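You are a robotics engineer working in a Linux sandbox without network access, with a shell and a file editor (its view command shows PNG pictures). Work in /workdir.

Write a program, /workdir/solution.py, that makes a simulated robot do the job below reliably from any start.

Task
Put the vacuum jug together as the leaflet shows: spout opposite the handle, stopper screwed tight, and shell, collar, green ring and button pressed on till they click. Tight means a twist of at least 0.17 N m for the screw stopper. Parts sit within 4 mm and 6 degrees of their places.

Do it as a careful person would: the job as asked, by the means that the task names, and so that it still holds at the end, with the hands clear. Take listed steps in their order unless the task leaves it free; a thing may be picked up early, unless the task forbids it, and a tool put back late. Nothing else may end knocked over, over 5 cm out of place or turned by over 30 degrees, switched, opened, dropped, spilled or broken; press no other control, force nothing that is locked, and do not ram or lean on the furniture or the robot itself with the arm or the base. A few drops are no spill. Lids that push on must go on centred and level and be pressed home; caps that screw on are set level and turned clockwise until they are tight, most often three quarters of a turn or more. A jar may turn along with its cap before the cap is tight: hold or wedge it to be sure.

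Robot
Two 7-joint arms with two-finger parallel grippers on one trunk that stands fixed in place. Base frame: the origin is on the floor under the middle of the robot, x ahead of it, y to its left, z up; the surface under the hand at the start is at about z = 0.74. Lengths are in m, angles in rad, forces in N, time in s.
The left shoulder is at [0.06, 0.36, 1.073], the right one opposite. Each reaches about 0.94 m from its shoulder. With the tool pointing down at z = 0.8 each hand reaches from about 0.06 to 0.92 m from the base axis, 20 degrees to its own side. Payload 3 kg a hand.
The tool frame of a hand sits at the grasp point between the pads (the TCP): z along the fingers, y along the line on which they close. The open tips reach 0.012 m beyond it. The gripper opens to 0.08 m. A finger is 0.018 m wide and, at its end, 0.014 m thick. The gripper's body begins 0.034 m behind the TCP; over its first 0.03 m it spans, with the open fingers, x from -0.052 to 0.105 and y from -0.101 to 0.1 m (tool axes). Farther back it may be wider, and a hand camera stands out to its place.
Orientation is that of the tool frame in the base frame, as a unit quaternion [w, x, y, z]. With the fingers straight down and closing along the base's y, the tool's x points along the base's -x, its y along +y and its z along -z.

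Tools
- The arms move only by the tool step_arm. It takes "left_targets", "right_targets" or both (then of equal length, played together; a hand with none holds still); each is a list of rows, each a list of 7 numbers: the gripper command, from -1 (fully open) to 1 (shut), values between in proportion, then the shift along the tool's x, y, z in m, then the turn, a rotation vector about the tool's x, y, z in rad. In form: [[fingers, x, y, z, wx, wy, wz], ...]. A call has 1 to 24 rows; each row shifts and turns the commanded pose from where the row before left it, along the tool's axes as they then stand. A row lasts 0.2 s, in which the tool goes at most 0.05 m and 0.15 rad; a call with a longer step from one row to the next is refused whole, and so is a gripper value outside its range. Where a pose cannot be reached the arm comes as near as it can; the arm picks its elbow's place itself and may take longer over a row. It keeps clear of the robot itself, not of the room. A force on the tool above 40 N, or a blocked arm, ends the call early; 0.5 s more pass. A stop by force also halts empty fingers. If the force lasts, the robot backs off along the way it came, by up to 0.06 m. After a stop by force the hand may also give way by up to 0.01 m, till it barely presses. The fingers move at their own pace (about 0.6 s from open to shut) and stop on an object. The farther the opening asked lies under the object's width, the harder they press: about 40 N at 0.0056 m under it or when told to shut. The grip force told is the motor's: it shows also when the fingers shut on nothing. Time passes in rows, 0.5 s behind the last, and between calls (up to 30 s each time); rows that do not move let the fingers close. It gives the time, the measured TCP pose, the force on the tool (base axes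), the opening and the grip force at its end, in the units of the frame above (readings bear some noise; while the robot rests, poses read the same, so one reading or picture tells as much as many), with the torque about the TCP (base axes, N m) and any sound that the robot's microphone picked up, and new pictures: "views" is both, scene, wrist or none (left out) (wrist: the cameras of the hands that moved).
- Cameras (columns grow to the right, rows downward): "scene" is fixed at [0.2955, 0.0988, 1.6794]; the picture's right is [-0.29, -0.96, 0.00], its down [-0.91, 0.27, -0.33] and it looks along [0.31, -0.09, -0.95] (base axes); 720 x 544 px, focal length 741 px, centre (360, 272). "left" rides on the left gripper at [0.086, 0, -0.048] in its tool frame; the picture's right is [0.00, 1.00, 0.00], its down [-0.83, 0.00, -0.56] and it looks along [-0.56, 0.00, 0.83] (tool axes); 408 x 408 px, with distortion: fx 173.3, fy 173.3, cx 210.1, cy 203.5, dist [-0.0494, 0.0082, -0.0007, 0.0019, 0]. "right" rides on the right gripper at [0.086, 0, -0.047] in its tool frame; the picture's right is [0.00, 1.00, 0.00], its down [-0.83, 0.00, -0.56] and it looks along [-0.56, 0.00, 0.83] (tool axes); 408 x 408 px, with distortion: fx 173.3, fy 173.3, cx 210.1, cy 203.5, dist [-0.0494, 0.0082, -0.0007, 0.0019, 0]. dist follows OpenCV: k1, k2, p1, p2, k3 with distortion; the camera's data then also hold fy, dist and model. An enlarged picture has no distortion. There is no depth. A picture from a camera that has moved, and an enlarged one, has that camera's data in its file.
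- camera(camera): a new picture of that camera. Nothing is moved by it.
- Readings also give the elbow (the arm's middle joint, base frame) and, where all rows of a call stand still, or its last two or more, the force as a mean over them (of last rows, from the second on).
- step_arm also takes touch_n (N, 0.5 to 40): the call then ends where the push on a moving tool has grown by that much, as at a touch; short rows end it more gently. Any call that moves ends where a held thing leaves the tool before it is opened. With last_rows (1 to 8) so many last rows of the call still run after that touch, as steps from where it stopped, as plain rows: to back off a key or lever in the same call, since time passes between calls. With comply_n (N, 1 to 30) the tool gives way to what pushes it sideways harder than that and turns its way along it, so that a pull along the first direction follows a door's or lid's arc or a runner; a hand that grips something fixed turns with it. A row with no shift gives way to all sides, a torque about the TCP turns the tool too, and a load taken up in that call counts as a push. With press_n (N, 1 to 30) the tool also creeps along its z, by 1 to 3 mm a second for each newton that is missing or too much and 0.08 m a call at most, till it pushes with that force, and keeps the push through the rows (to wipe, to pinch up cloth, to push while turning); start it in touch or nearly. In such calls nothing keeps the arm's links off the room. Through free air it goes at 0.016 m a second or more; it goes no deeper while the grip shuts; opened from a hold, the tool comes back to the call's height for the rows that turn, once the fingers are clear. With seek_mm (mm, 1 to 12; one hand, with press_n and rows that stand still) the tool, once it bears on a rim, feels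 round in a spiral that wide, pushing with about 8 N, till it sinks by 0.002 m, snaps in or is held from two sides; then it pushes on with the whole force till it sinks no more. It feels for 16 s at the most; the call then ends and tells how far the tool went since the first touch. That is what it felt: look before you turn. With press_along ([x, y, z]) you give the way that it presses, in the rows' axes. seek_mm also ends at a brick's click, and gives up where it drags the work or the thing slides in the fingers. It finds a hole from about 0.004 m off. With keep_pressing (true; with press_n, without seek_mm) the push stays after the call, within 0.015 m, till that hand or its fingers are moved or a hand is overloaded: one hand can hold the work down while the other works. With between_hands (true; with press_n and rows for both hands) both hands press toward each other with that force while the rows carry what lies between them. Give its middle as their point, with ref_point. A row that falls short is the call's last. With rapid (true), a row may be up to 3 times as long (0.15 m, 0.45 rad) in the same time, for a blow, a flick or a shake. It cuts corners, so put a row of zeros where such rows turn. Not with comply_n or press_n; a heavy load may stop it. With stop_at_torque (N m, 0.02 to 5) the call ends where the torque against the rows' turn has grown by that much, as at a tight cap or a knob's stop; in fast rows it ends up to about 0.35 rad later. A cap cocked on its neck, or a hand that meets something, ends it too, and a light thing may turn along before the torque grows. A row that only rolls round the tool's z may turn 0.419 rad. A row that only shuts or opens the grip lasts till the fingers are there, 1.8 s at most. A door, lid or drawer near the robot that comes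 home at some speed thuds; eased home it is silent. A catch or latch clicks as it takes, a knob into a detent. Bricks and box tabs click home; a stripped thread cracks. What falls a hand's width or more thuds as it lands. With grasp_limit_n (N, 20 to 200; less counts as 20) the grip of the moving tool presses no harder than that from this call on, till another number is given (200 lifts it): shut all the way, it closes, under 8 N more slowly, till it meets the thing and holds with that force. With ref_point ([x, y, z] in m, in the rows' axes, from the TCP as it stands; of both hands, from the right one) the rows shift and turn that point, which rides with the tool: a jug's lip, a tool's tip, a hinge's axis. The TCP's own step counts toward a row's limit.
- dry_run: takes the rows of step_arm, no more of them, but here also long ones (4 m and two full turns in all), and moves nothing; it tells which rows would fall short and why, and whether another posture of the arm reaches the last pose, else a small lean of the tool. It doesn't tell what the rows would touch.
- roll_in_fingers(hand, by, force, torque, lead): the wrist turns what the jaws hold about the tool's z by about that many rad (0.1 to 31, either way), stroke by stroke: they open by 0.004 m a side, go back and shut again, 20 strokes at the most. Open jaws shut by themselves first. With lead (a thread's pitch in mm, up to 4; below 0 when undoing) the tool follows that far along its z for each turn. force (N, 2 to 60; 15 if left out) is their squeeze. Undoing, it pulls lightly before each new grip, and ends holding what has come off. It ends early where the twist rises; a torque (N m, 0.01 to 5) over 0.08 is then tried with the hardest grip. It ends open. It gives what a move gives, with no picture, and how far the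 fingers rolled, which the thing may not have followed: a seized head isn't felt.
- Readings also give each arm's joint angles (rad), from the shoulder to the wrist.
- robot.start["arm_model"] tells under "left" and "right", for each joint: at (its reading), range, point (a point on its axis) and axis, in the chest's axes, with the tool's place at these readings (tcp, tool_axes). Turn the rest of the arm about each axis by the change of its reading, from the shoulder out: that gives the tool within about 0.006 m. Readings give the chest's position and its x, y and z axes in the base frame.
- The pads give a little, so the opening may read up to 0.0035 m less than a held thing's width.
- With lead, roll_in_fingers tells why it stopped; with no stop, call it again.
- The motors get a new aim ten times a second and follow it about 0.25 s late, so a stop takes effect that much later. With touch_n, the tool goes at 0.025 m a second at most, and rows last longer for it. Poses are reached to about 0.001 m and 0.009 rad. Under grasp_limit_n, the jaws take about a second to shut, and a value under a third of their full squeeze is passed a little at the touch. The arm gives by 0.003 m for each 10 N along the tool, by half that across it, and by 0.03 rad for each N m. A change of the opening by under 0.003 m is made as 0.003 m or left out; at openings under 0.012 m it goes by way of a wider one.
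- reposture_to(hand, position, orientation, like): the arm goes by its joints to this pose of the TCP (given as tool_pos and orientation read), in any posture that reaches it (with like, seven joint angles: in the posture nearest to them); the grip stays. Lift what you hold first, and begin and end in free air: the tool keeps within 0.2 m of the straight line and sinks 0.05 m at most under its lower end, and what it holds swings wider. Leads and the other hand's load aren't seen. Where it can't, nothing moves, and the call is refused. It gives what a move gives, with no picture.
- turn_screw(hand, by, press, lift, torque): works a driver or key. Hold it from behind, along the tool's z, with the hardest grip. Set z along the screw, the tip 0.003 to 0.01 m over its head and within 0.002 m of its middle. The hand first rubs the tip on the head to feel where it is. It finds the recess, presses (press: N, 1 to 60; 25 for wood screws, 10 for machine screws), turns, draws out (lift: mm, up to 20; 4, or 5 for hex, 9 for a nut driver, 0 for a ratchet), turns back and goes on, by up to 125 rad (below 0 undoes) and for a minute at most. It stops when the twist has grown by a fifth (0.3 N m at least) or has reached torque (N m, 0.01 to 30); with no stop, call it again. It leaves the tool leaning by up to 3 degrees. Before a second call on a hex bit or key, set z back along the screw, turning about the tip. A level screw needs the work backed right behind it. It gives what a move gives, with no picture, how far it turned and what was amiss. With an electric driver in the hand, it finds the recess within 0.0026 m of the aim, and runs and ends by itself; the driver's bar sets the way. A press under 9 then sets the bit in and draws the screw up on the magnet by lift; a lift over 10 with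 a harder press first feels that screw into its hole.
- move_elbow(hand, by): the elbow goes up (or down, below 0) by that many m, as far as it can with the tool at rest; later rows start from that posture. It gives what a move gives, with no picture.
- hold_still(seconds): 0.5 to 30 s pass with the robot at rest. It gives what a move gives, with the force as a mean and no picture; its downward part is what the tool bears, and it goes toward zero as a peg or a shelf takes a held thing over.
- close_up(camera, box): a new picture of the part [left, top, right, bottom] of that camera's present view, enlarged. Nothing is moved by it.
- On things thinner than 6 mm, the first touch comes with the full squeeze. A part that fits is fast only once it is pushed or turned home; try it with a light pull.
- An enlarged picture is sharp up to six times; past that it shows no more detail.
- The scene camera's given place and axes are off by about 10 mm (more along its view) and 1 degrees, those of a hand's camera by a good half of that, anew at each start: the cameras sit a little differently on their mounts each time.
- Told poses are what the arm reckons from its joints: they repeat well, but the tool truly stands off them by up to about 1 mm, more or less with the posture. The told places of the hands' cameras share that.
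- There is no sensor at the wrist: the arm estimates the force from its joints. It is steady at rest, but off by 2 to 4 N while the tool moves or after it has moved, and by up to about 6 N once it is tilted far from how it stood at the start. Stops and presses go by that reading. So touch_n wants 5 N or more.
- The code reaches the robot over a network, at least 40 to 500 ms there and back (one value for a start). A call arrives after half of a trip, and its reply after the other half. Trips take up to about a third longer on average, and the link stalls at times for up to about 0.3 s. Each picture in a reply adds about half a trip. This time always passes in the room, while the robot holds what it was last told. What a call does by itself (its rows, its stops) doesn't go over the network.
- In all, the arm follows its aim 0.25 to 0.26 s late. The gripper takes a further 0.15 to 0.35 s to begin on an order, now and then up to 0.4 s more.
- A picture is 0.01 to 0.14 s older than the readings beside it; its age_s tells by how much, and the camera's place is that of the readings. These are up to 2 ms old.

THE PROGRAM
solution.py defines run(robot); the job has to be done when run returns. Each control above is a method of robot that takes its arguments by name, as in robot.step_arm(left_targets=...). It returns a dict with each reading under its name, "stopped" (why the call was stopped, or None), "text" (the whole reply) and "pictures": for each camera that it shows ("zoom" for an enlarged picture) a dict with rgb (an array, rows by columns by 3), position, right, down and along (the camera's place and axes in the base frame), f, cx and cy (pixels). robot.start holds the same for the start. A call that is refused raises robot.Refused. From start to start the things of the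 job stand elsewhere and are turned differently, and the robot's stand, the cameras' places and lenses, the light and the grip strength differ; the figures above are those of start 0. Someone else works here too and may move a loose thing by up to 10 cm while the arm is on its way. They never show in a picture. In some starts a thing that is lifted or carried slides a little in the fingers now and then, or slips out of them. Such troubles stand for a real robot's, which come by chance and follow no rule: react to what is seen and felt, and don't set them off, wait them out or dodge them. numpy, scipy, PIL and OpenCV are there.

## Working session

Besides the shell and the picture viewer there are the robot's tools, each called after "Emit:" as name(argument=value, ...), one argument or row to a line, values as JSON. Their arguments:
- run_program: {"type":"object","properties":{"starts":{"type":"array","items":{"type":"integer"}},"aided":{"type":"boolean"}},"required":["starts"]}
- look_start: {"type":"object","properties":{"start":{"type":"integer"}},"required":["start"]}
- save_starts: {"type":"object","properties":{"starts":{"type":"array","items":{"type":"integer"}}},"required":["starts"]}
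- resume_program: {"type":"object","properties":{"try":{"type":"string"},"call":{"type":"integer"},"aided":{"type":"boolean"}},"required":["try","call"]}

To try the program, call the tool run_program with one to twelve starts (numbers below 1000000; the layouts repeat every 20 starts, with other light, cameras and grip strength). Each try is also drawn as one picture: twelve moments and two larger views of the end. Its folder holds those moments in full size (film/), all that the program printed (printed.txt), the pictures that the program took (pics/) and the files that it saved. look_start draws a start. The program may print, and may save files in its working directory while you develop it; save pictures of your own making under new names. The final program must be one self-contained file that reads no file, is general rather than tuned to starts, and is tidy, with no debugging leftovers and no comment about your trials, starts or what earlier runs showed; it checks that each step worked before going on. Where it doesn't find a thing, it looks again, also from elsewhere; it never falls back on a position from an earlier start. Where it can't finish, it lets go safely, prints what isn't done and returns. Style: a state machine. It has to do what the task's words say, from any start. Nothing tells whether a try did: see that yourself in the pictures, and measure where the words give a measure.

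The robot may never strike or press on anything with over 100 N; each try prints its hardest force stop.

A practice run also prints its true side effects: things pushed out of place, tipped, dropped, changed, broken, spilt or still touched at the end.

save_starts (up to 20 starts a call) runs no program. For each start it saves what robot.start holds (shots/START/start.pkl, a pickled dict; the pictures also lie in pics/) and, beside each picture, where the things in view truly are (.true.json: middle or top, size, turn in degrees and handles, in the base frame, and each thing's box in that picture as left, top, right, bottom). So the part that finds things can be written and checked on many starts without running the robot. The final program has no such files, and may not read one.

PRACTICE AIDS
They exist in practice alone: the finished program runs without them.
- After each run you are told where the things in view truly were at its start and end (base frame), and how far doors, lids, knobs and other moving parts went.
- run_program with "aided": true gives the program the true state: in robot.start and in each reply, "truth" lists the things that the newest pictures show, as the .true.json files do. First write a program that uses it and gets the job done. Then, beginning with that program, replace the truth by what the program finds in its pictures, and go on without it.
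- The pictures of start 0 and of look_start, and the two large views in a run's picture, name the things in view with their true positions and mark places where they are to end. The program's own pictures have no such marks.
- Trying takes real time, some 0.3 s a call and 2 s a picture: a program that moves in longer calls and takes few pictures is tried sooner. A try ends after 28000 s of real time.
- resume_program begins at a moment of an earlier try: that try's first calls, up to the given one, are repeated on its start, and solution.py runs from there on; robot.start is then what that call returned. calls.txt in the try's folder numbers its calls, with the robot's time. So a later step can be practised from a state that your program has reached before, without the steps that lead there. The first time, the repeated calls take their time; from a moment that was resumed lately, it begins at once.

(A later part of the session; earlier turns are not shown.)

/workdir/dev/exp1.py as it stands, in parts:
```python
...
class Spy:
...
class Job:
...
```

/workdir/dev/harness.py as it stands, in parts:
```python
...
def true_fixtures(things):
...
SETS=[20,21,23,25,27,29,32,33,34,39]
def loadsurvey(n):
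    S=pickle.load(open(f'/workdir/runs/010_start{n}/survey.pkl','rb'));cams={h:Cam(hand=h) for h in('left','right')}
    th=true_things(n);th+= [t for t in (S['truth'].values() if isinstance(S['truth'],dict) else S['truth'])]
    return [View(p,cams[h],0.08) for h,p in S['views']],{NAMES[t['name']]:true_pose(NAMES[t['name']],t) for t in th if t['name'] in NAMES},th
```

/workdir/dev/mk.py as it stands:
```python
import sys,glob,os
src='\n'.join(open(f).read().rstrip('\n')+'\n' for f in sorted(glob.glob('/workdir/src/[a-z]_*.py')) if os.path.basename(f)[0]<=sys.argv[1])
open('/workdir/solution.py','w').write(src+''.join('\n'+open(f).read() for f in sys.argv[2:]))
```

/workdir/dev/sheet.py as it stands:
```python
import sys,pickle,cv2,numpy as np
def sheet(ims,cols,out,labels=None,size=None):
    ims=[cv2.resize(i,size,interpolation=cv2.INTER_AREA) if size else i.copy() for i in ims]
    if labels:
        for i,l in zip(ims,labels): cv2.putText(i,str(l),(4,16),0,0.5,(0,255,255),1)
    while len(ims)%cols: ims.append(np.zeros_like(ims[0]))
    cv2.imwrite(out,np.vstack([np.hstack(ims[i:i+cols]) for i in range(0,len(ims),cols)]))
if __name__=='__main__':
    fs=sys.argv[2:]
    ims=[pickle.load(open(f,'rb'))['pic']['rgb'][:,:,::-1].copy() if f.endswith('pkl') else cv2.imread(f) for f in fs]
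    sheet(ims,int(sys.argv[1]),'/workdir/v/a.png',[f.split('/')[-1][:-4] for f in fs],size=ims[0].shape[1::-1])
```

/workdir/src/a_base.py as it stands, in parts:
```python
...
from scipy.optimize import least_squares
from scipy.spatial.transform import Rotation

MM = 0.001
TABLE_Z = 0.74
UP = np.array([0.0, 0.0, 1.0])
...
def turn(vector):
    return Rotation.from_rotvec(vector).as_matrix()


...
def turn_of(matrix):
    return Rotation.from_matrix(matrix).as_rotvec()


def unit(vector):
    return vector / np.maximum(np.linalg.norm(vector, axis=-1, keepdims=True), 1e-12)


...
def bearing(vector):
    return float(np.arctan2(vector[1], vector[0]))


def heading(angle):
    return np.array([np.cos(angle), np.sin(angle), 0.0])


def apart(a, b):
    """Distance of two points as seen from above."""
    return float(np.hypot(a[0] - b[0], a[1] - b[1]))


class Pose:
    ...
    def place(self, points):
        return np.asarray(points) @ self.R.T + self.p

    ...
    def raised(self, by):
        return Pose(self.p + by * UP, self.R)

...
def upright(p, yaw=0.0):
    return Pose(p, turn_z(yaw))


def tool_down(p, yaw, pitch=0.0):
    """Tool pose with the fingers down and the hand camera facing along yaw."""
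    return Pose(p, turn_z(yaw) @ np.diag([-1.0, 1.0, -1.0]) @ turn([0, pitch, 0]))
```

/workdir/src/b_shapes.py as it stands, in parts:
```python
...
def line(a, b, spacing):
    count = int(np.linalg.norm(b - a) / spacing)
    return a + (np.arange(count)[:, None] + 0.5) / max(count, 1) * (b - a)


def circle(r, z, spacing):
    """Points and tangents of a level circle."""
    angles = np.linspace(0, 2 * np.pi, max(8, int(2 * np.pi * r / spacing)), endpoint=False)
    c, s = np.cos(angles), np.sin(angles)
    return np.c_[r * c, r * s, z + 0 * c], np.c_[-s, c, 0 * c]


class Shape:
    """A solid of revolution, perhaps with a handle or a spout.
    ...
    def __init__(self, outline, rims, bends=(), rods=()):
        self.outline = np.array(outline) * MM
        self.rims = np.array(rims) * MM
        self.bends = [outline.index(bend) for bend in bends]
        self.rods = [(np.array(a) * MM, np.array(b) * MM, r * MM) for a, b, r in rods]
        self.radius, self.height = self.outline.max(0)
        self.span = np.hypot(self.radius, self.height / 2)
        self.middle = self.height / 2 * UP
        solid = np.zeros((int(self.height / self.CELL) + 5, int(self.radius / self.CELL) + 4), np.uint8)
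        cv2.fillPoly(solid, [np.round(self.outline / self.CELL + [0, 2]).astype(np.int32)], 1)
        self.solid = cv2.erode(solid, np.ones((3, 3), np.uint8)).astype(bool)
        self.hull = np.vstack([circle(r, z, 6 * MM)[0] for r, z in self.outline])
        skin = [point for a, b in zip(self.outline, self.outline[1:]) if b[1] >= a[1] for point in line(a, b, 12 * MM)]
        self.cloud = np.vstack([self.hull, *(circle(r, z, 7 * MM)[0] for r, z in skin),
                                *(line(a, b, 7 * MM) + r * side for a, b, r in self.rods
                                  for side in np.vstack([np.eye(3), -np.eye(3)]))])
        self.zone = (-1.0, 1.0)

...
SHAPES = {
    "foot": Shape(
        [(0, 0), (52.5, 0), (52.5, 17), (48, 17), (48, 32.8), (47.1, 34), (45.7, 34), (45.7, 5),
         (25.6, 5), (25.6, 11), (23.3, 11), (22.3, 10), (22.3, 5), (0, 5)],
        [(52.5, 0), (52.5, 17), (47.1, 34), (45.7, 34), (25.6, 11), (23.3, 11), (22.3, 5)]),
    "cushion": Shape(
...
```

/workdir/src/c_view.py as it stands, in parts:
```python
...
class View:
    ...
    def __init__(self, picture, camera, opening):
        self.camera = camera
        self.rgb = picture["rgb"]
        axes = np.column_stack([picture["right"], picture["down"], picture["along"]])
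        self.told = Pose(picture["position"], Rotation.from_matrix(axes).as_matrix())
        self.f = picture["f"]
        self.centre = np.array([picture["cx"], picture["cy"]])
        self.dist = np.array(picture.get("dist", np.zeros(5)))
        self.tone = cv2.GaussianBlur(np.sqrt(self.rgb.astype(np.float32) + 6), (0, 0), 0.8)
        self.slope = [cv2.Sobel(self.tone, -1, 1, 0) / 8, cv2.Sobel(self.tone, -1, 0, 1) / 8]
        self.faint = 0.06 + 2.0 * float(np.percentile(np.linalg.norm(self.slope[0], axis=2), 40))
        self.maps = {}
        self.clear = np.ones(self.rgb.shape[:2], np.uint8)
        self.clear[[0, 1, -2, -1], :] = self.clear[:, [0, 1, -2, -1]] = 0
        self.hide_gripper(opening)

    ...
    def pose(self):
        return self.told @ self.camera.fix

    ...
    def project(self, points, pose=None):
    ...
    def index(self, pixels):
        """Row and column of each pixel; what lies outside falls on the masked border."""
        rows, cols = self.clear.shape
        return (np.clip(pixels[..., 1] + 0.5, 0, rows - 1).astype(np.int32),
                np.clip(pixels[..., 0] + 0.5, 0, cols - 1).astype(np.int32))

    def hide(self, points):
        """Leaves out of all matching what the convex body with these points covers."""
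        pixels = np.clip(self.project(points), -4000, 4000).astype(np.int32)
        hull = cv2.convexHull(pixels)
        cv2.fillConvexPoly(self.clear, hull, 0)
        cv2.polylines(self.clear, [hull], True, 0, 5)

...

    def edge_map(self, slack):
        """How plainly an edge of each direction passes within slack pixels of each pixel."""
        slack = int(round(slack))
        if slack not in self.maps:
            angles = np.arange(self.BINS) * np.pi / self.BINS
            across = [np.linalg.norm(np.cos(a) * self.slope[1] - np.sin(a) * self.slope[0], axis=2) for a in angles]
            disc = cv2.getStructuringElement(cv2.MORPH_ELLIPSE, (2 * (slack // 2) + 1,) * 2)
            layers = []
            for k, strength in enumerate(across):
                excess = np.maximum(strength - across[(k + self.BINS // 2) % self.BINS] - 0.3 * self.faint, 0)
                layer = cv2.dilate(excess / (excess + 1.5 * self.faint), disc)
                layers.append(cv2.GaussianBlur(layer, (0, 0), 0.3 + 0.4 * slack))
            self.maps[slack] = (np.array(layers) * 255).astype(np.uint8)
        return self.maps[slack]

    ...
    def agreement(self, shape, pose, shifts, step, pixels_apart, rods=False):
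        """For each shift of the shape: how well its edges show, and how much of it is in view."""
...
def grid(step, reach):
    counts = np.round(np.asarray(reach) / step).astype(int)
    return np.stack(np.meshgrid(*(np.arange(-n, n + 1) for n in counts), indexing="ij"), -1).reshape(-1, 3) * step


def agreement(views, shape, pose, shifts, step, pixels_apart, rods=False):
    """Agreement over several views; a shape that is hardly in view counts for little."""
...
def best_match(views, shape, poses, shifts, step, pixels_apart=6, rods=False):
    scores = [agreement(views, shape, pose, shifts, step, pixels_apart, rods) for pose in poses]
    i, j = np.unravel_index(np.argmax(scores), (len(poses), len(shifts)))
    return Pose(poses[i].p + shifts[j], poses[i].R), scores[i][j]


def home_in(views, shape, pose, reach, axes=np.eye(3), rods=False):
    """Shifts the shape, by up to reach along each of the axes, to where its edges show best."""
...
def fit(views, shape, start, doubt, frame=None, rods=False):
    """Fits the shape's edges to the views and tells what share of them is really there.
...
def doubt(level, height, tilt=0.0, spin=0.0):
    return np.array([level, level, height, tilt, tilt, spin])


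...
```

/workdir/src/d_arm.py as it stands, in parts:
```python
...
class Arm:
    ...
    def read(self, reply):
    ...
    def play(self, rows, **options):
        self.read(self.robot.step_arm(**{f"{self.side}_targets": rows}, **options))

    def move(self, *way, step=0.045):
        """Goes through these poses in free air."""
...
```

```bash
cd /workdir && cat > src/f_find.py <<'EOF'

# ---------------------------------------------------------------- finding things

WORKPLACE = np.array([[0.2, -0.54], [0.86, 0.42]])
HUES = {"cushion": (21, 8), "seal": (211, 16), "ring": (128, 32), "button": (3, 8)}
SHELL_AXIS_Z = TABLE_Z + SHAPES["shell"].radius
HANDLE_DROOP = 0.49


def lying_shell(middle, yaw, hand):
    """The shell on its side, its neck toward yaw and its handle on the table to the left (1) or right (-1)."""
    axis = heading(yaw)
    handle = hand * np.cos(HANDLE_DROOP) * np.cross(UP, axis) - np.sin(HANDLE_DROOP) * UP
    base = np.r_[middle[:2], SHELL_AXIS_Z] - SHAPES["shell"].middle[2] * axis
    return Pose(base, np.column_stack([-handle, np.cross(handle, axis), axis]))


def tiles(area, size):
    counts = np.ceil((area[1] - area[0]) / size - 1e-6).astype(int)
    return [np.r_[area[0] + (np.array(index) + 0.5) * size, TABLE_Z] for index in np.ndindex(*counts)]


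def best_views(views, point, count):
    """The nearest views that show this point."""
    shown = [view for view in views if view.clear[view.index(view.project(point))]]
    return sorted(shown, key=lambda view: np.linalg.norm(view.pose.p - point))[:count]


def scan(views, shape, poses_at, area, size, step, count=4):
    """The shape's best match in each tile of the area, the likeliest first."""
    found = []
    for middle in tiles(area, size):
        near = best_views(views, middle, count)
        if near:
            found.append(best_match(near, shape, poses_at(middle), grid(step, [size / 2, size / 2, 0]), step))
    return sorted(found, key=lambda match: -match[1])
EOF
cd dev && cat >> harness.py <<'EOF'
def cheat_calibrate(V,P):
    for cam in {v.camera for v in V}:
        for reach in (0.02,0.005):
            obs=[]
            for v in V:
                if v.camera is not cam: continue
                for n in ('foot','cushion','seal','collar','stopper'):
                    if not v.clear[v.index(v.project(P[n].p))]: continue
                    p,q=fit([v],SHAPES[n],home_in([v],SHAPES[n],P[n],[reach,reach,0]),doubt(.003,0))
                    if q>0.3: obs.append((v,P[n].place(SHAPES[n].middle),v.project(p.place(SHAPES[n].middle))))
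            x=least_squares(lambda x:np.r_[x/0.02,np.concatenate([v.project(X,v.told@Pose(x[:3],turn(x[3:])))-u for v,X,u in obs])*3],np.zeros(6),loss='soft_l1',x_scale=MM).x
            cam.fix=Pose(x[:3],turn(x[3:]))
EOF
cat > t12.py <<'EOF'
from harness import *
for n in SETS[int(sys.argv[1])::3]:
    V,P,th=loadsurvey(n);t0=time.time()
    def rep(name,f):
        d=[apart(p.place(SHAPES[name].middle),P[name].place(SHAPES[name].middle)) for p,s in f];good=[(s,x) for (p,s),x in zip(f,d) if x<0.02];bad=[(s,p.p) for (p,s),x in zip(f,d) if x>=0.02]
        near=min(P,key=lambda k:apart(P[k].p,bad[0][1]));near=near if apart(P[near].p,bad[0][1])<.06 else str(bad[0][1][:2].round(2))
        return '%s %.2f(%.0f)/%.2f %s'%(name[:4],*( (good[0][0],good[0][1]*1e3) if good else (0,0)),bad[0][0],near)
    out=[rep('foot',scan(V,SHAPES['foot'],lambda m:[upright(m)],WORKPLACE,0.12,0.008))+' %.1fs'%(time.time()-t0)]
    cheat_calibrate(V,P);t0=time.time()
    for name in ['foot','liner','collar','stopper','basket','cushion','seal','ring','button']:
        out.append(rep(name,scan(V,SHAPES[name],lambda m:[upright(m)],WORKPLACE,0.09,0.004)))
    out.append('%.1fs'%(time.time()-t0));t0=time.time()
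    out.append(rep('shell',scan(V,SHAPES['shell'],lambda m:[lying_shell(m,y,-1) for y in np.arange(24)*np.pi/12],WORKPLACE,0.17,0.012,3)))
    print(n,' | '.join(out),'%.1fs'%(time.time()-t0),flush=True)
EOF
export OMP_NUM_THREADS=1; python3 t12.py 0 > o0.txt & python3 t12.py 1 > o1.txt; wait; cat o0.txt o1.txt
```

```text
20 foot 0.63(6)/0.50 [ 0.78 -0.25] 1.8s | foot 0.63(2)/0.41 [0.52 0.2 ] | line 0.52(1)/0.38 foot | coll 0.69(1)/0.47 [ 0.76 -0.25] | stop 0.61(1)/0.52 collar | bask 0.50(2)/0.50 [ 0.77 -0.13] | cush 0.72(3)/0.71 seal | seal 0.71(2)/0.65 cushion | ring 0.65(5)/0.72 seal | butt 0.69(3)/0.74 seal | 8.0s | shel 0.60(6)/0.57 [ 0.76 -0.23] 5.3s
25 foot 0.67(1)/0.48 [ 0.8  -0.15] 1.7s | foot 0.66(2)/0.46 foot | line 0.57(2)/0.39 [ 0.58 -0.35] | coll 0.71(2)/0.51 stopper | stop 0.63(0)/0.60 collar | bask 0.57(3)/0.48 [ 0.76 -0.04] | cush 0.71(1)/0.72 seal | seal 0.72(2)/0.67 cushion | ring 0.68(2)/0.72 seal | butt 0.70(1)/0.77 seal | 7.7s | shel 0.61(2)/0.57 [ 0.77 -0.03] 5.2s
32 foot 0.68(9)/0.48 collar 1.8s | foot 0.64(1)/0.41 [ 0.74 -0.14] | line 0.51(2)/0.46 shell | coll 0.68(1)/0.57 [ 0.72 -0.13] | stop 0.53(2)/0.59 [ 0.72 -0.13] | bask 0.59(1)/0.45 [ 0.72 -0.01] | cush 0.70(2)/0.66 seal | seal 0.67(2)/0.66 cushion | ring 0.64(1)/0.67 seal | butt 0.70(2)/0.69 seal | 7.3s | shel 0.00(0)/0.56 [ 0.7  -0.53] 5.5s
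39 foot 0.61(10)/0.47 collar 1.8s | foot 0.58(2)/0.41 [ 0.69 -0.19] | line 0.54(5)/0.38 [ 0.6 -0.4] | coll 0.71(0)/0.57 [ 0.68 -0.18] | stop 0.59(1)/0.59 [ 0.67 -0.18] | bask 0.65(2)/0.46 liner | cush 0.70(2)/0.67 seal | seal 0.70(2)/0.64 cushion | ring 0.66(1)/0.69 seal | butt 0.70(2)/0.72 seal | 8.0s | shel 0.57(1)/0.55 [ 0.57 -0.42] 5.4s
21 foot 0.64(8)/0.43 [ 0.75 -0.18] 2.0s | foot 0.60(4)/0.39 [ 0.74 -0.18] | line 0.45(2)/0.37 [ 0.6 -0.4] | coll 0.63(1)/0.56 [ 0.73 -0.18] | stop 0.55(1)/0.56 [ 0.73 -0.18] | bask 0.57(1)/0.44 collar | cush 0.66(2)/0.62 seal | seal 0.63(3)/0.58 cushion | ring 0.58(1)/0.63 seal | butt 0.67(0)/0.65 seal | 7.9s | shel 0.54(9)/0.52 [ 0.57 -0.42] 5.3s
27 foot 0.70(4)/0.50 [ 0.86 -0.3 ] 1.7s | foot 0.69(1)/0.36 [0.46 0.13] | line 0.47(3)/0.39 [ 0.83 -0.53] | coll 0.70(0)/0.49 stopper | stop 0.63(3)/0.53 collar | bask 0.59(1)/0.50 [ 0.83 -0.19] | cush 0.73(2)/0.71 ring | seal 0.71(1)/0.68 ring | ring 0.72(2)/0.70 seal | butt 0.71(1)/0.72 seal | 7.9s | shel 0.63(3)/0.55 [ 0.86 -0.62] 5.4s
33 foot 0.73(2)/0.49 [ 0.9  -0.15] 1.7s | foot 0.72(2)/0.39 collar | line 0.47(1)/0.39 foot | coll 0.70(1)/0.51 stopper | stop 0.67(1)/0.57 seal | bask 0.67(2)/0.47 [0.49 0.22] | cush 0.76(2)/0.71 seal | seal 0.71(2)/0.69 cushion | ring 0.68(2)/0.72 seal | butt 0.72(1)/0.75 seal | 7.8s | shel 0.62(2)/0.60 [ 0.89 -0.2 ] 5.7s
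```

```bash
cd /workdir && python3 - <<'EOF'
s=open('src/b_shapes.py').read()
s=s.replace("""        skin = [point""","""        self.hull = np.vstack([self.hull, *((a, b) for a, b, r in self.rods if not rims)])
        skin = [point""") if False else s
s=s.rstrip('\n')+'''

LEAFLET_CORNERS = [(0, -210, 0), (0, 210, 0), (134, 210, 265), (134, -210, 265)]
LEAFLET = Shape([(0, 0), (1, 0), (1, 1), (0, 1)], [],
                rods=[(LEAFLET_CORNERS[i - 1], LEAFLET_CORNERS[i], 0) for i in range(4)])
LEAFLET.hull = np.array(LEAFLET_CORNERS + [(193, -210, 0), (193, 210, 0)]) * MM
LEAFLET.cloud = np.vstack([line(point, point + [0, 0.42, 0], 0.012) for point in line(*LEAFLET.hull[[0, 3]], 0.012)])
'''
open('src/b_shapes.py','w').write(s)
s=open('src/c_view.py').read()
s=s.replace("""    def edge_map(self, slack):""","""    def colours(self, points):
        \"\"\"Hue (degrees), saturation and value at these points, and which of them are in view.\"\"\"
        at = self.index(self.project(points))
        return self.hsv[at], self.clear[at] > 0

    def edge_map(self, slack):""")
s=s.replace("""        self.slope = [""","""        self.hsv = cv2.cvtColor(self.tone ** 2 / 261, cv2.COLOR_RGB2HSV)
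        self.slope = [""")
open('src/c_view.py','w').write(s)
EOF
cat > src/f_find.py <<'EOF'

# ---------------------------------------------------------------- finding things

WORKPLACE = np.array([[0.2, -0.54], [0.86, 0.42]])
HUES = {"cushion": (21, 9), "seal": (211, 16), "ring": (128, 32), "button": (3, 9)}
SEARCH_ORDER = ["foot", "seal", "ring", "button", "cushion", "shell", "liner", "collar", "stopper", "basket"]
SHELL_AXIS_Z = TABLE_Z + SHAPES["shell"].radius
HANDLE_DROOP = 0.49


def lying_shell(middle, yaw, hand):
    """The shell on its side, its neck toward yaw and its handle on the table to the left (1) or right (-1)."""
    axis = heading(yaw)
    handle = hand * np.cos(HANDLE_DROOP) * np.cross(UP, axis) - np.sin(HANDLE_DROOP) * UP
    base = np.r_[middle[:2], SHELL_AXIS_Z] - SHAPES["shell"].middle[2] * axis
    return Pose(base, np.column_stack([-handle, np.cross(handle, axis), axis]))


def angles(count):
    return np.arange(count) * 2 * np.pi / count


def cells(area, size):
    """The middles of the squares that cover an area of the table, in rows and columns."""
    x, y = np.meshgrid(*(np.arange(low + size / 2, high + size / 2 - 1e-6, size) for low, high in area.T), indexing="ij")
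    return np.stack([x, y, np.full_like(x, TABLE_Z)], -1)


def best_views(views, point, count):
    """The nearest views that show this point."""
    shown = [view for view in views if view.clear[view.index(view.project(point))]]
    return sorted(shown, key=lambda view: np.linalg.norm(view.pose.p - point))[:count]


def scan(views, shape, poses_at, area, size, step, rods=False):
    """The shape's best match in each square of the area, the likeliest first."""
    found = []
    for middle in cells(area, size).reshape(-1, 3):
        near = best_views(views, middle, 4)
        if near:
            found.append(best_match(near, shape, poses_at(middle), grid(step, [size / 2, size / 2, 0]), step, rods=rods))
    return [pose for pose, _ in sorted(found, key=lambda match: -match[1])]


def colour_share(views, name, pose):
    """How much of the part's top has the part's colour; for a grey part, how much has no colour."""
    shape = SHAPES[name]
    top = circle(shape.radius - 4 * MM, shape.height - MM, 5 * MM)[0]
    shares = []
    for view in views:
        hsv, seen = view.colours(pose.place(top))
        hue, slack = HUES.get(name, (0, 0))
        right = (np.abs((hsv[:, 0] - hue + 180) % 360 - 180) < slack) & (hsv[:, 1] > 0.2) if slack else hsv[:, 1] < 0.45
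        shares += right[seen].tolist()
    return np.mean(shares) if shares else 0.0


def turned_to_fit(views, name, pose):
    """An upright shell or collar, turned to where its handle or spout shows."""
    poses = [upright(pose.p, yaw) for yaw in angles(60)]
    return best_match(views, SHAPES[name], poses, np.zeros((1, 3)), 2 * MM, 3, True)[0]


def find_leaflet(views):
    area = np.array([[0.5, -0.4], [1.1, 0.4]])
    found = scan(views, LEAFLET, lambda p: [upright(p, yaw) for yaw in np.arange(-0.6, 0.61, 0.06)], area, 0.2, 0.01, True)
    return best_match(views, LEAFLET, [upright(pose.p, pose.yaw + by) for pose in found[:3] for by in (-0.03, 0, 0.03)],
                      grid(0.005, [0.015, 0.015, 0]), 0.006, rods=True)


def find_part(views, name, area, taken, step=4 * MM):
    """The likeliest place of a part in the area, and how well it shows there.

    taken: points that other things take up.
    """
    shape = SHAPES[name]
    found = scan(views, shape, lambda p: [upright(p)], area, 15 * step, step)
    if name == "shell":
        found = found[:6] + scan(views, shape, lambda p: [lying_shell(p, yaw, 1) for yaw in angles(24)], area, 0.17, 0.012)[:10]
    rated = []
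    for pose in found:
        middle = pose.place(shape.middle)
        near = best_views(views, middle, 5)
        if len(rated) == 16:
            break
        if not near or np.hypot(*(taken - middle).T[:2]).min() < 0.8 * shape.radius or colour_share(near, name, pose) < 0.3:
            continue
        if pose.tilt > 1:
            poses = [lying_shell(middle, bearing(pose.axis) + by, hand) for by in np.arange(-0.15, 0.16, 0.05) for hand in (1, -1)]
            pose, _ = best_match(near, shape, poses, grid(0.003, [0.012, 0.012, 0]), 0.003, rods=True)
        pose, quality = fit(near, shape, pose, doubt(step, 0, 0, 0.03 * (pose.tilt > 1)), Pose(middle), pose.tilt > 1)
        rated.append((quality * min(1, len(near) / 2), len(rated), pose))
    if not rated:
        return None, 0.0
    quality, _, pose = max(rated)
    if shape.rods and pose.tilt < 1:
        pose = turned_to_fit(best_views(views, pose.place(shape.middle), 5), name, pose)
    return pose, quality, sorted([r[0] for r in rated if apart(r[2].place(shape.middle),pose.place(shape.middle))>0.025]+[0])[-1]
EOF
cd dev && cat > t12.py <<'EOF'
from harness import *
for n in SETS[int(sys.argv[1])::2]:
    V,P,th=loadsurvey(n);t0=time.time()
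    L=[t for t in th if t['name']=='jug leaflet'][0];a=np.radians(L['yaw'])+np.pi/2;LP=upright(np.array(L['centre'])-.097*heading(a),a)
    lf,sc=find_leaflet(V);out=['leaf %.2f %s %.3f'%(sc,((lf.p-LP.p)[:2]*1e3).round(),lf.yaw-LP.yaw)]
    taken=lf.place(np.vstack([LEAFLET.cloud,LEAFLET.hull]))
    p,q,o=find_part(V,'foot',WORKPLACE,taken,0.008);out.append('rawfoot %.2f(%.0f)/%.2f'%(q,apart(p.p,P['foot'].p)*1e3,o))
    cheat_calibrate(V,P)
    for name in SEARCH_ORDER:
        p,q,o=find_part(V,name,WORKPLACE,taken);sh=SHAPES[name]
        out.append('%s %.2f(%.0f%s)/%.2f'%(name[:4],q,apart(p.place(sh.middle),P[name].place(sh.middle))*1e3,' %.2f'%np.linalg.norm(turn_of(p.R.T@P[name].R)) if sh.rods else '',o))
        taken=np.vstack([taken,p.place(sh.cloud)])
        for v in V: v.hide(p.place(sh.hull))
    print(n,' | '.join(out),'%.1fs'%(time.time()-t0),flush=True)
EOF
export OMP_NUM_THREADS=1; python3 t12.py 0 > o0.txt & python3 t12.py 1 > o1.txt; wait; cat o0.txt o1.txt
```

```text
20 leaf 0.68 [-0.  1.] -0.020 | rawfoot 0.54(5)/0.42 | foot 0.64(1)/0.41 | seal 0.86(1)/0.00 | ring 0.69(2)/0.00 | butt 0.86(1)/0.00 | cush 0.92(1)/0.48 | shel 0.74(1 0.00)/0.46 | line 0.47(3)/0.40 | coll 0.71(1 0.02)/0.42 | stop 0.72(0)/0.42 | bask 0.66(2)/0.49 30.0s
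23 leaf 0.69 [-1.  1.] 0.013 | rawfoot 0.47(5)/0.38 | foot 0.67(0)/0.37 | seal 0.84(1)/0.00 | ring 0.76(1)/0.00 | butt 0.85(1)/0.00 | cush 0.91(0)/0.50 | shel 0.72(1 0.00)/0.44 | line 0.56(1)/0.42 | coll 0.74(0 0.00)/0.43 | stop 0.76(0)/0.43 | bask 0.76(1)/0.46 31.0s
27 leaf 0.67 [6. 6.] -0.010 | rawfoot 0.55(6)/0.40 | foot 0.65(1)/0.37 | seal 0.80(1)/0.00 | ring 0.66(1)/0.00 | butt 0.81(0)/0.00 | cush 0.91(1)/0.42 | shel 0.71(1 0.01)/0.45 | line 0.49(2)/0.37 | coll 0.74(0 0.03)/0.43 | stop 0.73(0)/0.39 | bask 0.76(1)/0.45 30.1s
32 leaf 0.57 [ 3. -4.] 0.017 | rawfoot 0.52(7)/0.40 | foot 0.67(1)/0.43 | seal 0.80(1)/0.00 | ring 0.75(1)/0.00 | butt 0.68(1)/0.00 | cush 0.89(1)/0.57 | shel 0.65(1 0.02)/0.41 | line 0.54(1)/0.41 | coll 0.69(0 0.05)/0.43 | stop 0.69(0)/0.39 | bask 0.77(0)/0.48 32.4s
34 leaf 0.67 [ 6. -6.] 0.013 | rawfoot 0.51(6)/0.41 | foot 0.63(0)/0.43 | seal 0.80(0)/0.38 | ring 0.73(0)/0.00 | butt 0.84(0)/0.00 | cush 0.86(0)/0.49 | shel 0.61(0 0.00)/0.46 | line 0.47(1)/0.40 | coll 0.68(0 0.03)/0.48 | stop 0.71(1)/0.45 | bask 0.70(1)/0.44 30.3s
21 leaf 0.63 [ 8. -1.] 0.013 | rawfoot 0.56(6)/0.38 | foot 0.63(0)/0.39 | seal 0.82(0)/0.00 | ring 0.66(1)/0.00 | butt 0.80(1)/0.00 | cush 0.91(0)/0.47 | shel 0.63(1 0.00)/0.44 | line 0.37(3)/0.34 | coll 0.64(1 0.02)/0.41 | stop 0.70(0)/0.40 | bask 0.72(1)/0.47 30.5s
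25 leaf 0.71 [4. 1.] 0.008 | rawfoot 0.50(3)/0.38 | foot 0.50(0)/0.35 | seal 0.81(0)/0.00 | ring 0.75(0)/0.00 | butt 0.80(0)/0.00 | cush 0.87(0)/0.48 | shel 0.65(1 0.02)/0.44 | line 0.53(2)/0.43 | coll 0.61(0 0.02)/0.42 | stop 0.71(0)/0.41 | bask 0.72(1)/0.42 31.1s
29 leaf 0.61 [4. 7.] 0.003 | rawfoot 0.50(10)/0.39 | foot 0.67(1)/0.40 | seal 0.85(0)/0.00 | ring 0.70(0)/0.00 | butt 0.78(0)/0.00 | cush 0.90(0)/0.50 | shel 0.64(1 0.00)/0.42 | line 0.52(4)/0.43 | coll 0.74(0 0.03)/0.43 | stop 0.74(0)/0.47 | bask 0.77(1)/0.46 31.9s
33 leaf 0.70 [6. 4.] 0.001 | rawfoot 0.60(5)/0.37 | foot 0.66(1)/0.39 | seal 0.85(0)/0.32 | ring 0.66(2)/0.00 | butt 0.88(1)/0.00 | cush 0.91(0)/0.52 | shel 0.68(1 0.00)/0.49 | line 0.52(1)/0.43 | coll 0.76(1 0.05)/0.46 | stop 0.77(0)/0.45 | bask 0.76(0)/0.49 31.6s
39 leaf 0.58 [ 1. -3.] 0.022 | rawfoot 0.47(9)/0.38 | foot 0.55(1)/0.39 | seal 0.78(1)/0.00 | ring 0.66(0)/0.00 | butt 0.77(1)/0.00 | cush 0.89(0)/0.47 | shel 0.61(0 0.01)/0.43 | line 0.53(1)/0.38 | coll 0.71(0 0.02)/0.45 | stop 0.71(0)/0.46 | bask 0.74(1)/0.45 30.3s
```

```bash
cd /workdir && python3 - <<'EOF'
s=open('src/f_find.py').read()
s=s.replace("""        rated.append((quality * min(1, len(near) / 2), len(rated), pose))
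""","""        shown = agreement(near, shape, pose, np.zeros((1, 3)), 0.7 * step, 3)[0]
        rated.append(((quality + shown) / 2 * min(1, len(near) / 2), len(rated), pose))
""")
s+='''

class TableMap:
    """Where the table is bare, and where things stand on it that are no part of the job."""
    AREA = np.array([[0.1, -0.85], [1.1, 0.6]])
    CELL = 0.005
    SLICE, TALLEST = 0.085, 0.175

    def __init__(self, views, parts, known):
        """The views must hide the known things, whose points are given."""
        self.cells = cells(self.AREA, self.CELL)
        among = np.vstack([line(a, b, 0.01) for a, b in itertools.combinations([pose.p for pose in parts.values()], 2)])
        among[:, 2] = TABLE_Z
        plain = [self.like_table(view, among) for view in views]
        bare, seen = self.votes(views, plain, 0.0)
        count, labels, stats, _ = cv2.connectedComponentsWithStats(self.opened(bare > seen / 3, 3))
        table = labels == 1 + np.argmax(stats[1:, cv2.CC_STAT_AREA])
        rows, cols = (np.flatnonzero(table.sum(axis) > 20) for axis in (1, 0))
        self.outline = self.cells[rows[[0, -1]], cols[[0, -1]], :2]
        bare, seen = self.votes(views, plain, self.SLICE)
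        foreign = self.opened((bare == 0) & (seen >= 2) & (self.margin(self.cells) > 0.06), 9)
        points = self.cells[::3, ::3][foreign[::3, ::3] > 0]
        points = points[cKDTree(known[:, :2]).query(points[:, :2])[0] > 0.02]
        self.foreign = np.vstack([points + height * UP for height in np.linspace(0.03, self.TALLEST, 6)])
        self.dbg=(table,foreign)

    @staticmethod
    def opened(mask, size):
        return cv2.morphologyEx(mask.astype(np.uint8), cv2.MORPH_OPEN, np.ones((size, size), np.uint8))

    @staticmethod
    def like_table(view, among):
        at = view.index(view.project(among))
        samples = view.tone[at][view.clear[at] > 0]
        if len(samples) < 50:
            return None
        ratio = np.log(view.tone / np.median(samples, axis=0))
        light = ratio.mean(2)
        tint = np.abs(ratio - light[..., None]).max(2)
        rough = np.linalg.norm(np.concatenate(view.slope, 2), axis=2)
        return (tint < 0.035) & (np.abs(light + 0.05) < 0.3) & (cv2.blur(rough, (3, 3)) < 2.5 * view.faint)

    def votes(self, views, plain, height):
        """For each cell: how many views show the table behind it, and how many show it at all."""
        bare = seen = 0
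        for view, mask in zip(views, plain):
            if mask is not None:
                at = view.index(view.project(self.cells + height * UP))
                bare, seen = bare + (mask[at] & view.clear[at]), seen + view.clear[at]
        return bare, seen

    def margin(self, points):
        """How far inside the table's edge the points lie."""
        return np.minimum(points[..., :2] - self.outline[0], self.outline[1] - points[..., :2]).min(-1)
'''
open('src/f_find.py','w').write(s)
s=open('src/a_base.py').read()
s=s.replace("from scipy.spatial.transform","from scipy.spatial import cKDTree\nfrom scipy.spatial.transform")
open('src/a_base.py','w').write(s)
EOF
cd dev && cat > t13.py <<'EOF'
from harness import *
ims=[]
for n in SETS:
    V,P,th=loadsurvey(n);cheat_calibrate(V,P);t0=time.time()
    L=[t for t in th if t['name']=='jug leaflet'][0];a=np.radians(L['yaw'])+np.pi/2;lf=upright(np.array(L['centre'])*[1,1,0]+.74*UP-.097*heading(a),a)
    known=np.vstack([lf.place(LEAFLET.cloud)]+[p.place(SHAPES[k].cloud) for k,p in P.items()])
    for v in V:
        v.hide(lf.place(LEAFLET.hull))
        for k,p in P.items(): v.hide(p.place(SHAPES[k].hull))
    M=TableMap(V,P,known);im=np.zeros(M.cells.shape,np.uint8);im[M.dbg[0]]=110;im[M.dbg[1]>0]=(0,0,160)
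    def dot(pts,c):
        ij=((pts[:,:2]-M.AREA[0])/M.CELL).astype(int);ok=(ij>=0).all(1)&(ij<im.shape[:2]).all(1);im[ij[ok,0],ij[ok,1]]=c
    dot(known,(0,200,0));dot(true_fixtures([t for t in th if 'serving' in t['name']]),(255,200,0));dot(M.foreign,(0,255,255))
    ims.append(cv2.resize(im[::-1,::-1],None,fx=1.4,fy=1.4));print(n,M.outline.ravel(),round(time.time()-t0,1))
sheet(ims,4,'/workdir/v/a.png',SETS)
EOF
python3 t13.py
```

```text
20 [ 0.323 -0.848  1.098  0.323] 0.2
21 [ 0.168 -0.812  1.023  0.323] 0.2
23 [ 0.173 -0.797  1.023  0.423] 0.2
25 [ 0.168 -0.812  1.018  0.373] 0.2
27 [ 0.323 -0.848  1.098  0.223] 0.2
29 [ 0.318 -0.848  1.098  0.423] 0.2
32 [ 0.183 -0.787  1.023  0.323] 0.2
33 [ 0.323 -0.848  1.098  0.373] 0.2
34 [ 0.218 -0.818  1.018  0.273] 0.2
39 [ 0.218 -0.802  1.018  0.323] 0.2
```

View /workdir/v/a.png

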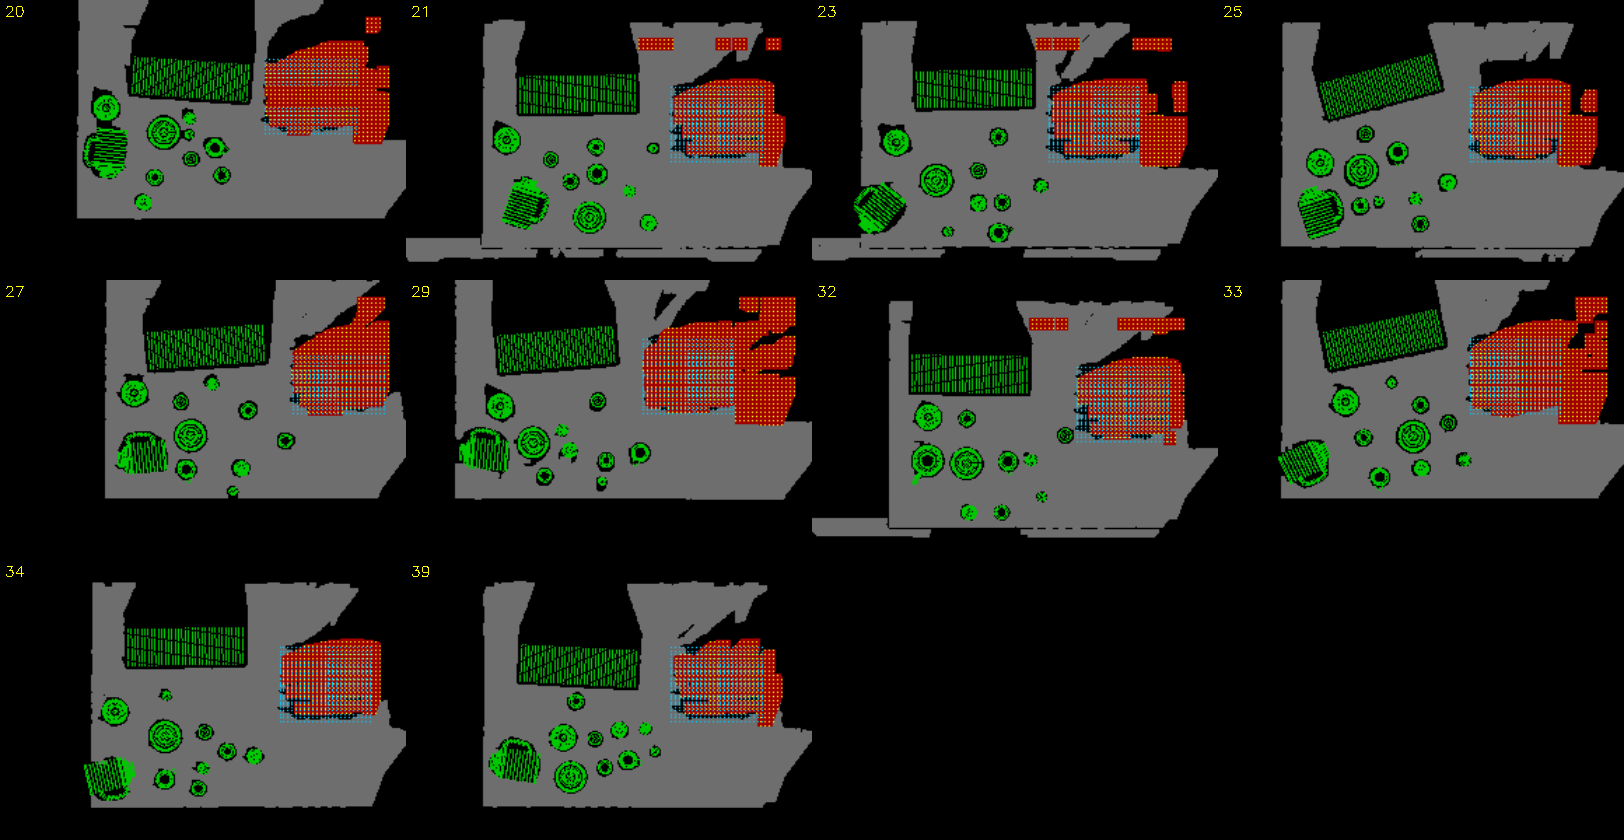

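```bash
cd /workdir && cat > dev/r3.py <<'EOF'
def run(robot):
    J=Job(Spy(robot));L,A=J.arms;rng=np.random.default_rng(1)
    B=tool_down([.45,.1,.96],0.6);L.move(B.raised(.02));L.move(B)
    for mode in ('plain','up3','side','side+rot','half'):
        E=[]
        for t in range(5):
            G=Pose(B.p+rng.normal(0,.001,3),turn(rng.normal(0,.006,3))@B.R);L.move(G.raised(.02));L.move(G);es=[]
            for i in range(4):
                es.append([np.linalg.norm((L.pose.p-G.p)[:2])*1e3,np.linalg.norm(turn_of(L.pose.R@G.R.T)[:2])*1e3])
                if i==3: break
                side=np.cross(unit(G.p-L.shoulder),UP)*.003
                way={'plain':[G],'up3':[G.raised(.004),G],'side':[Pose(G.p+side+.004*UP,G.R),G.raised(.004),G],
                     'side+rot':[Pose(G.p+side+.004*UP,turn([.012,.012,0])@G.R),G]}.get(mode)
                if mode=='half':
                    H=Pose(L.pose.p+.6*(G.p-L.pose.p),turn(.6*turn_of(G.R@L.pose.R.T))@L.pose.R);way=[Pose(H.p+side+.004*UP,turn([.012,.012,0])@H.R),H]
                L.play(L.rows(way))
            E.append(es)
        E=np.array(E);print(mode,'pos',np.sqrt((E[...,0]**2).mean(0)),'rot',np.sqrt((E[...,1]**2).mean(0)),'best',E[...,0].min(1))
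EOF
python3 dev/mk.py e dev/exp1.py dev/r3.py; python3 - <<'EOF'
s=open('/workdir/src/f_find.py').read()
a=s.index('        bare, seen = self.votes(views, plain, 0.0)');b=s.index('    @staticmethod\n    def opened')
s=s[:a]+'''        beside_known = cKDTree(known[:, :2]).query(self.cells[..., :2], distance_upper_bound=0.015)[0] < 1
        bare, seen = self.votes(views, plain, 0.0)
        table = max(self.patches((bare > seen / 3) | beside_known, 13), key=np.sum)
        rows, cols = (np.flatnonzero(table.sum(axis) > 40) for axis in (1, 0))
        self.outline = self.cells[rows[[0, -1]], cols[[0, -1]], :2]
        bare, seen = self.votes(views, plain, self.SLICE)
        self.foreign = np.zeros((0, 3))
        for patch in self.patches((bare == 0) & (seen >= 2) & ~beside_known & (self.margin(self.cells) > 0.12), 4):
            if patch.sum() > 300:
                hull = cv2.convexHull(np.argwhere(patch)[:, ::-1].astype(np.int32))
                grown = cv2.dilate(cv2.fillConvexPoly(patch.astype(np.uint8), hull, 1), np.ones((5, 5), np.uint8))
                points = self.cells[::3, ::3][grown[::3, ::3] > 0]
                self.foreign = np.vstack([self.foreign, *(points + z * UP for z in np.linspace(0.03, self.TALLEST, 6))])
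        self.dbg=(table,table*0)

'''+s[b:]
a=s.index('    @staticmethod\n    def opened');b=s.index('    @staticmethod\n    def like_table')
s=s[:a]+'''    @staticmethod
    def patches(mask, least_width):
        wide = cv2.morphologyEx(mask.astype(np.uint8), cv2.MORPH_OPEN, np.ones((least_width,) * 2, np.uint8))
        count, labels = cv2.connectedComponents(wide)
        return [labels == label for label in range(1, count)]

'''+s[b:]
open('/workdir/src/f_find.py','w').write(s)
EOF
cd dev; python3 t13.py
```

```text
20 [ 0.323 -0.823  1.098  0.323] 0.2
21 [ 0.218 -0.757  1.018  0.323] 0.2
23 [ 0.218 -0.737  1.008  0.423] 0.2
25 [ 0.218 -0.757  1.018  0.373] 0.2
27 [ 0.323 -0.833  1.098  0.223] 0.2
29 [ 0.318 -0.802  1.098  0.418] 0.2
32 [ 0.218 -0.737  1.018  0.323] 0.2
33 [ 0.323 -0.797  1.098  0.368] 0.2
34 [ 0.183 -0.787  1.013  0.273] 0.2
39 [ 0.218 -0.742  1.018  0.323] 0.2
```

Emit:
run_program(
  starts=[1,5],
  aided=true,
)

```text
start 1: the program ran to its end; ended at 170 s after 127 calls; force stops 0; side effects: none; picture: runs/025_start1/film.png
truly, at the start (base frame, m): jug foot middle [0.324, -0.055, 0.757], turned 61.0 degrees; liner cushion middle [0.53, 0.083, 0.748], turned 151.0 degrees; mirrored flask liner middle [0.599, 0.24, 0.822], turned -15.0 degrees; neck seal middle [0.575, -0.079, 0.747], turned 168.0 degrees; tea leaf basket middle [0.416, -0.197, 0.781], turned 159.0 degrees; steel jug shell middle [0.371, 0.163, 0.781], turned 72.0 degrees; spout collar middle [0.472, -0.087, 0.763], turned -145.0 degrees; screw stopper middle [0.304, -0.266, 0.762], turned 76.0 degrees; marker ring middle [0.452, 0.013, 0.745], turned 79.0 degrees; pouring button middle [0.569, -0.283, 0.751], turned 155.0 degrees; oval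 serving board middle [0.568, -0.51, 0.832], turned -90.0 degrees; jug leaflet middle [0.794, -0.012, 0.873], turned -89.0 degrees; oval serving board middle [0.626, -0.51, 0.832], turned -90.0 degrees; oval serving board middle [0.684, -0.51, 0.832], turned -90.0 degrees; oval serving board middle [0.742, -0.51, 0.832], turned -90.0 degrees; board holder middle [0.654, -0.51, 0.777], turned -90.0 degrees
truly, at the end (base frame, m): jug foot middle [0.324, -0.055, 0.757], turned 61.0 degrees; liner cushion middle [0.53, 0.083, 0.748], turned 151.0 degrees; mirrored flask liner middle [0.599, 0.24, 0.822], turned -15.0 degrees; neck seal middle [0.575, -0.079, 0.747], turned 168.0 degrees; tea leaf basket middle [0.416, -0.197, 0.781], turned 159.0 degrees; steel jug shell middle [0.371, 0.163, 0.781], turned 72.0 degrees; spout collar middle [0.472, -0.087, 0.763], turned -145.0 degrees; screw stopper middle [0.304, -0.266, 0.762], turned 76.0 degrees; marker ring middle [0.452, 0.013, 0.745], turned 79.0 degrees; pouring button middle [0.569, -0.283, 0.751], turned 155.0 degrees; oval serving board middle [0.568, -0.51, 0.832], turned -90.0 degrees; jug leaflet middle [0.794, -0.012, 0.873], turned -89.0 degrees; oval serving board middle [0.626, -0.51, 0.832], turned -90.0 degrees; oval serving board middle [0.684, -0.51, 0.832], turned -90.0 degrees; oval serving board middle [0.742, -0.51, 0.832], turned -90.0 degrees; board holder middle [0.654, -0.51, 0.777], turned -90.0 degrees
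plain pos [0.53 0.47 0.66 0.5 ] rot [3.36 5.48 2.14 4.14] best [0.27 0.12 0.07 0.26 0.13]
up3 pos [0.52 0.52 0.71 0.63] rot [3.93 3.06 6.1  3.3 ] best [0.12 0.22 0.31 0.23 0.57]
side pos [0.57 0.52 0.3  0.4 ] rot [5.64 4.87 5.28 4.52] best [0.36 0.25 0.05 0.05 0.12]
side+rot pos [0.55 0.72 0.69 0.53] rot [5.87 4.97 4.3  6.46] best [0.46 0.49 0.28 0.18 0.18]
half pos [0.46 0.57 0.53 0.5 ] rot [4.34 4.81 3.24 3.71] best [0.23 0.25 0.11 0.41 0.12]

start 5: the program ran to its end; ended at 123 s after 127 calls; force stops 0; side effects: none; picture: runs/025_start5/film.png
truly, at the start (base frame, m): jug foot middle [0.491, 0.087, 0.757], turned 1.0 degrees; liner cushion middle [0.622, 0.073, 0.748], turned 16.0 degrees; mirrored flask liner middle [0.518, 0.235, 0.822], turned 73.0 degrees; neck seal middle [0.365, 0.09, 0.747], turned -3.0 degrees; tea leaf basket middle [0.39, -0.106, 0.781], turned -142.0 degrees; steel jug shell middle [0.352, 0.226, 0.781], turned 108.0 degrees; spout collar middle [0.547, -0.042, 0.763], turned -179.0 degrees; screw stopper middle [0.449, -0.221, 0.762], turned 120.0 degrees; marker ring middle [0.301, -0.122, 0.745], turned -171.0 degrees; pouring button middle [0.381, 0.026, 0.751], turned 70.0 degrees; oval serving board middle [0.626, -0.46, 0.832], turned -90.0 degrees; jug leaflet middle [0.82, 0.029, 0.873], turned -75.0 degrees; oval serving board middle [0.684, -0.46, 0.832], turned -90.0 degrees; oval serving board middle [0.568, -0.46, 0.832], turned -90.0 degrees; oval serving board middle [0.742, -0.46, 0.832], turned -90.0 degrees; board holder middle [0.654, -0.46, 0.777], turned -90.0 degrees
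truly, at the end (base frame, m): jug foot middle [0.491, 0.087, 0.757], turned 1.0 degrees; liner cushion middle [0.622, 0.073, 0.748], turned 16.0 degrees; mirrored flask liner middle [0.518, 0.235, 0.822], turned 73.0 degrees; neck seal middle [0.365, 0.09, 0.747], turned -3.0 degrees; tea leaf basket middle [0.39, -0.106, 0.781], turned -142.0 degrees; steel jug shell middle [0.352, 0.226, 0.781], turned 108.0 degrees; spout collar middle [0.547, -0.042, 0.763], turned -179.0 degrees; screw stopper middle [0.449, -0.221, 0.762], turned 120.0 degrees; marker ring middle [0.301, -0.122, 0.745], turned -171.0 degrees; pouring button middle [0.381, 0.026, 0.751], turned 70.0 degrees; oval serving board middle [0.626, -0.46, 0.832], turned -90.0 degrees; jug leaflet middle [0.82, 0.029, 0.873], turned -75.0 degrees; oval serving board middle [0.684, -0.46, 0.832], turned -90.0 degrees; oval serving board middle [0.568, -0.46, 0.832], turned -90.0 degrees; oval serving board middle [0.742, -0.46, 0.832], turned -90.0 degrees; board holder middle [0.654, -0.46, 0.777], turned -90.0 degrees
plain pos [0.65 0.83 0.66 0.65] rot [7.27 3.58 3.63 3.91] best [0.27 0.6  0.39 0.62 0.31]
up3 pos [0.56 0.48 0.56 0.49] rot [4.9  7.19 5.85 4.34] best [0.09 0.05 0.37 0.14 0.46]
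side pos [0.53 0.57 0.44 0.44] rot [4.17 3.48 4.35 4.2 ] best [0.23 0.34 0.39 0.27 0.39]
side+rot pos [0.43 0.36 0.38 0.65] rot [5.35 4.45 4.71 5.39] best [0.16 0.14 0.21 0.05 0.25]
half pos [0.84 0.66 0.46 0.59] rot [3.12 4.07 2.04 2.6 ] best [0.11 0.12 0.44 0.33 0.84]
```

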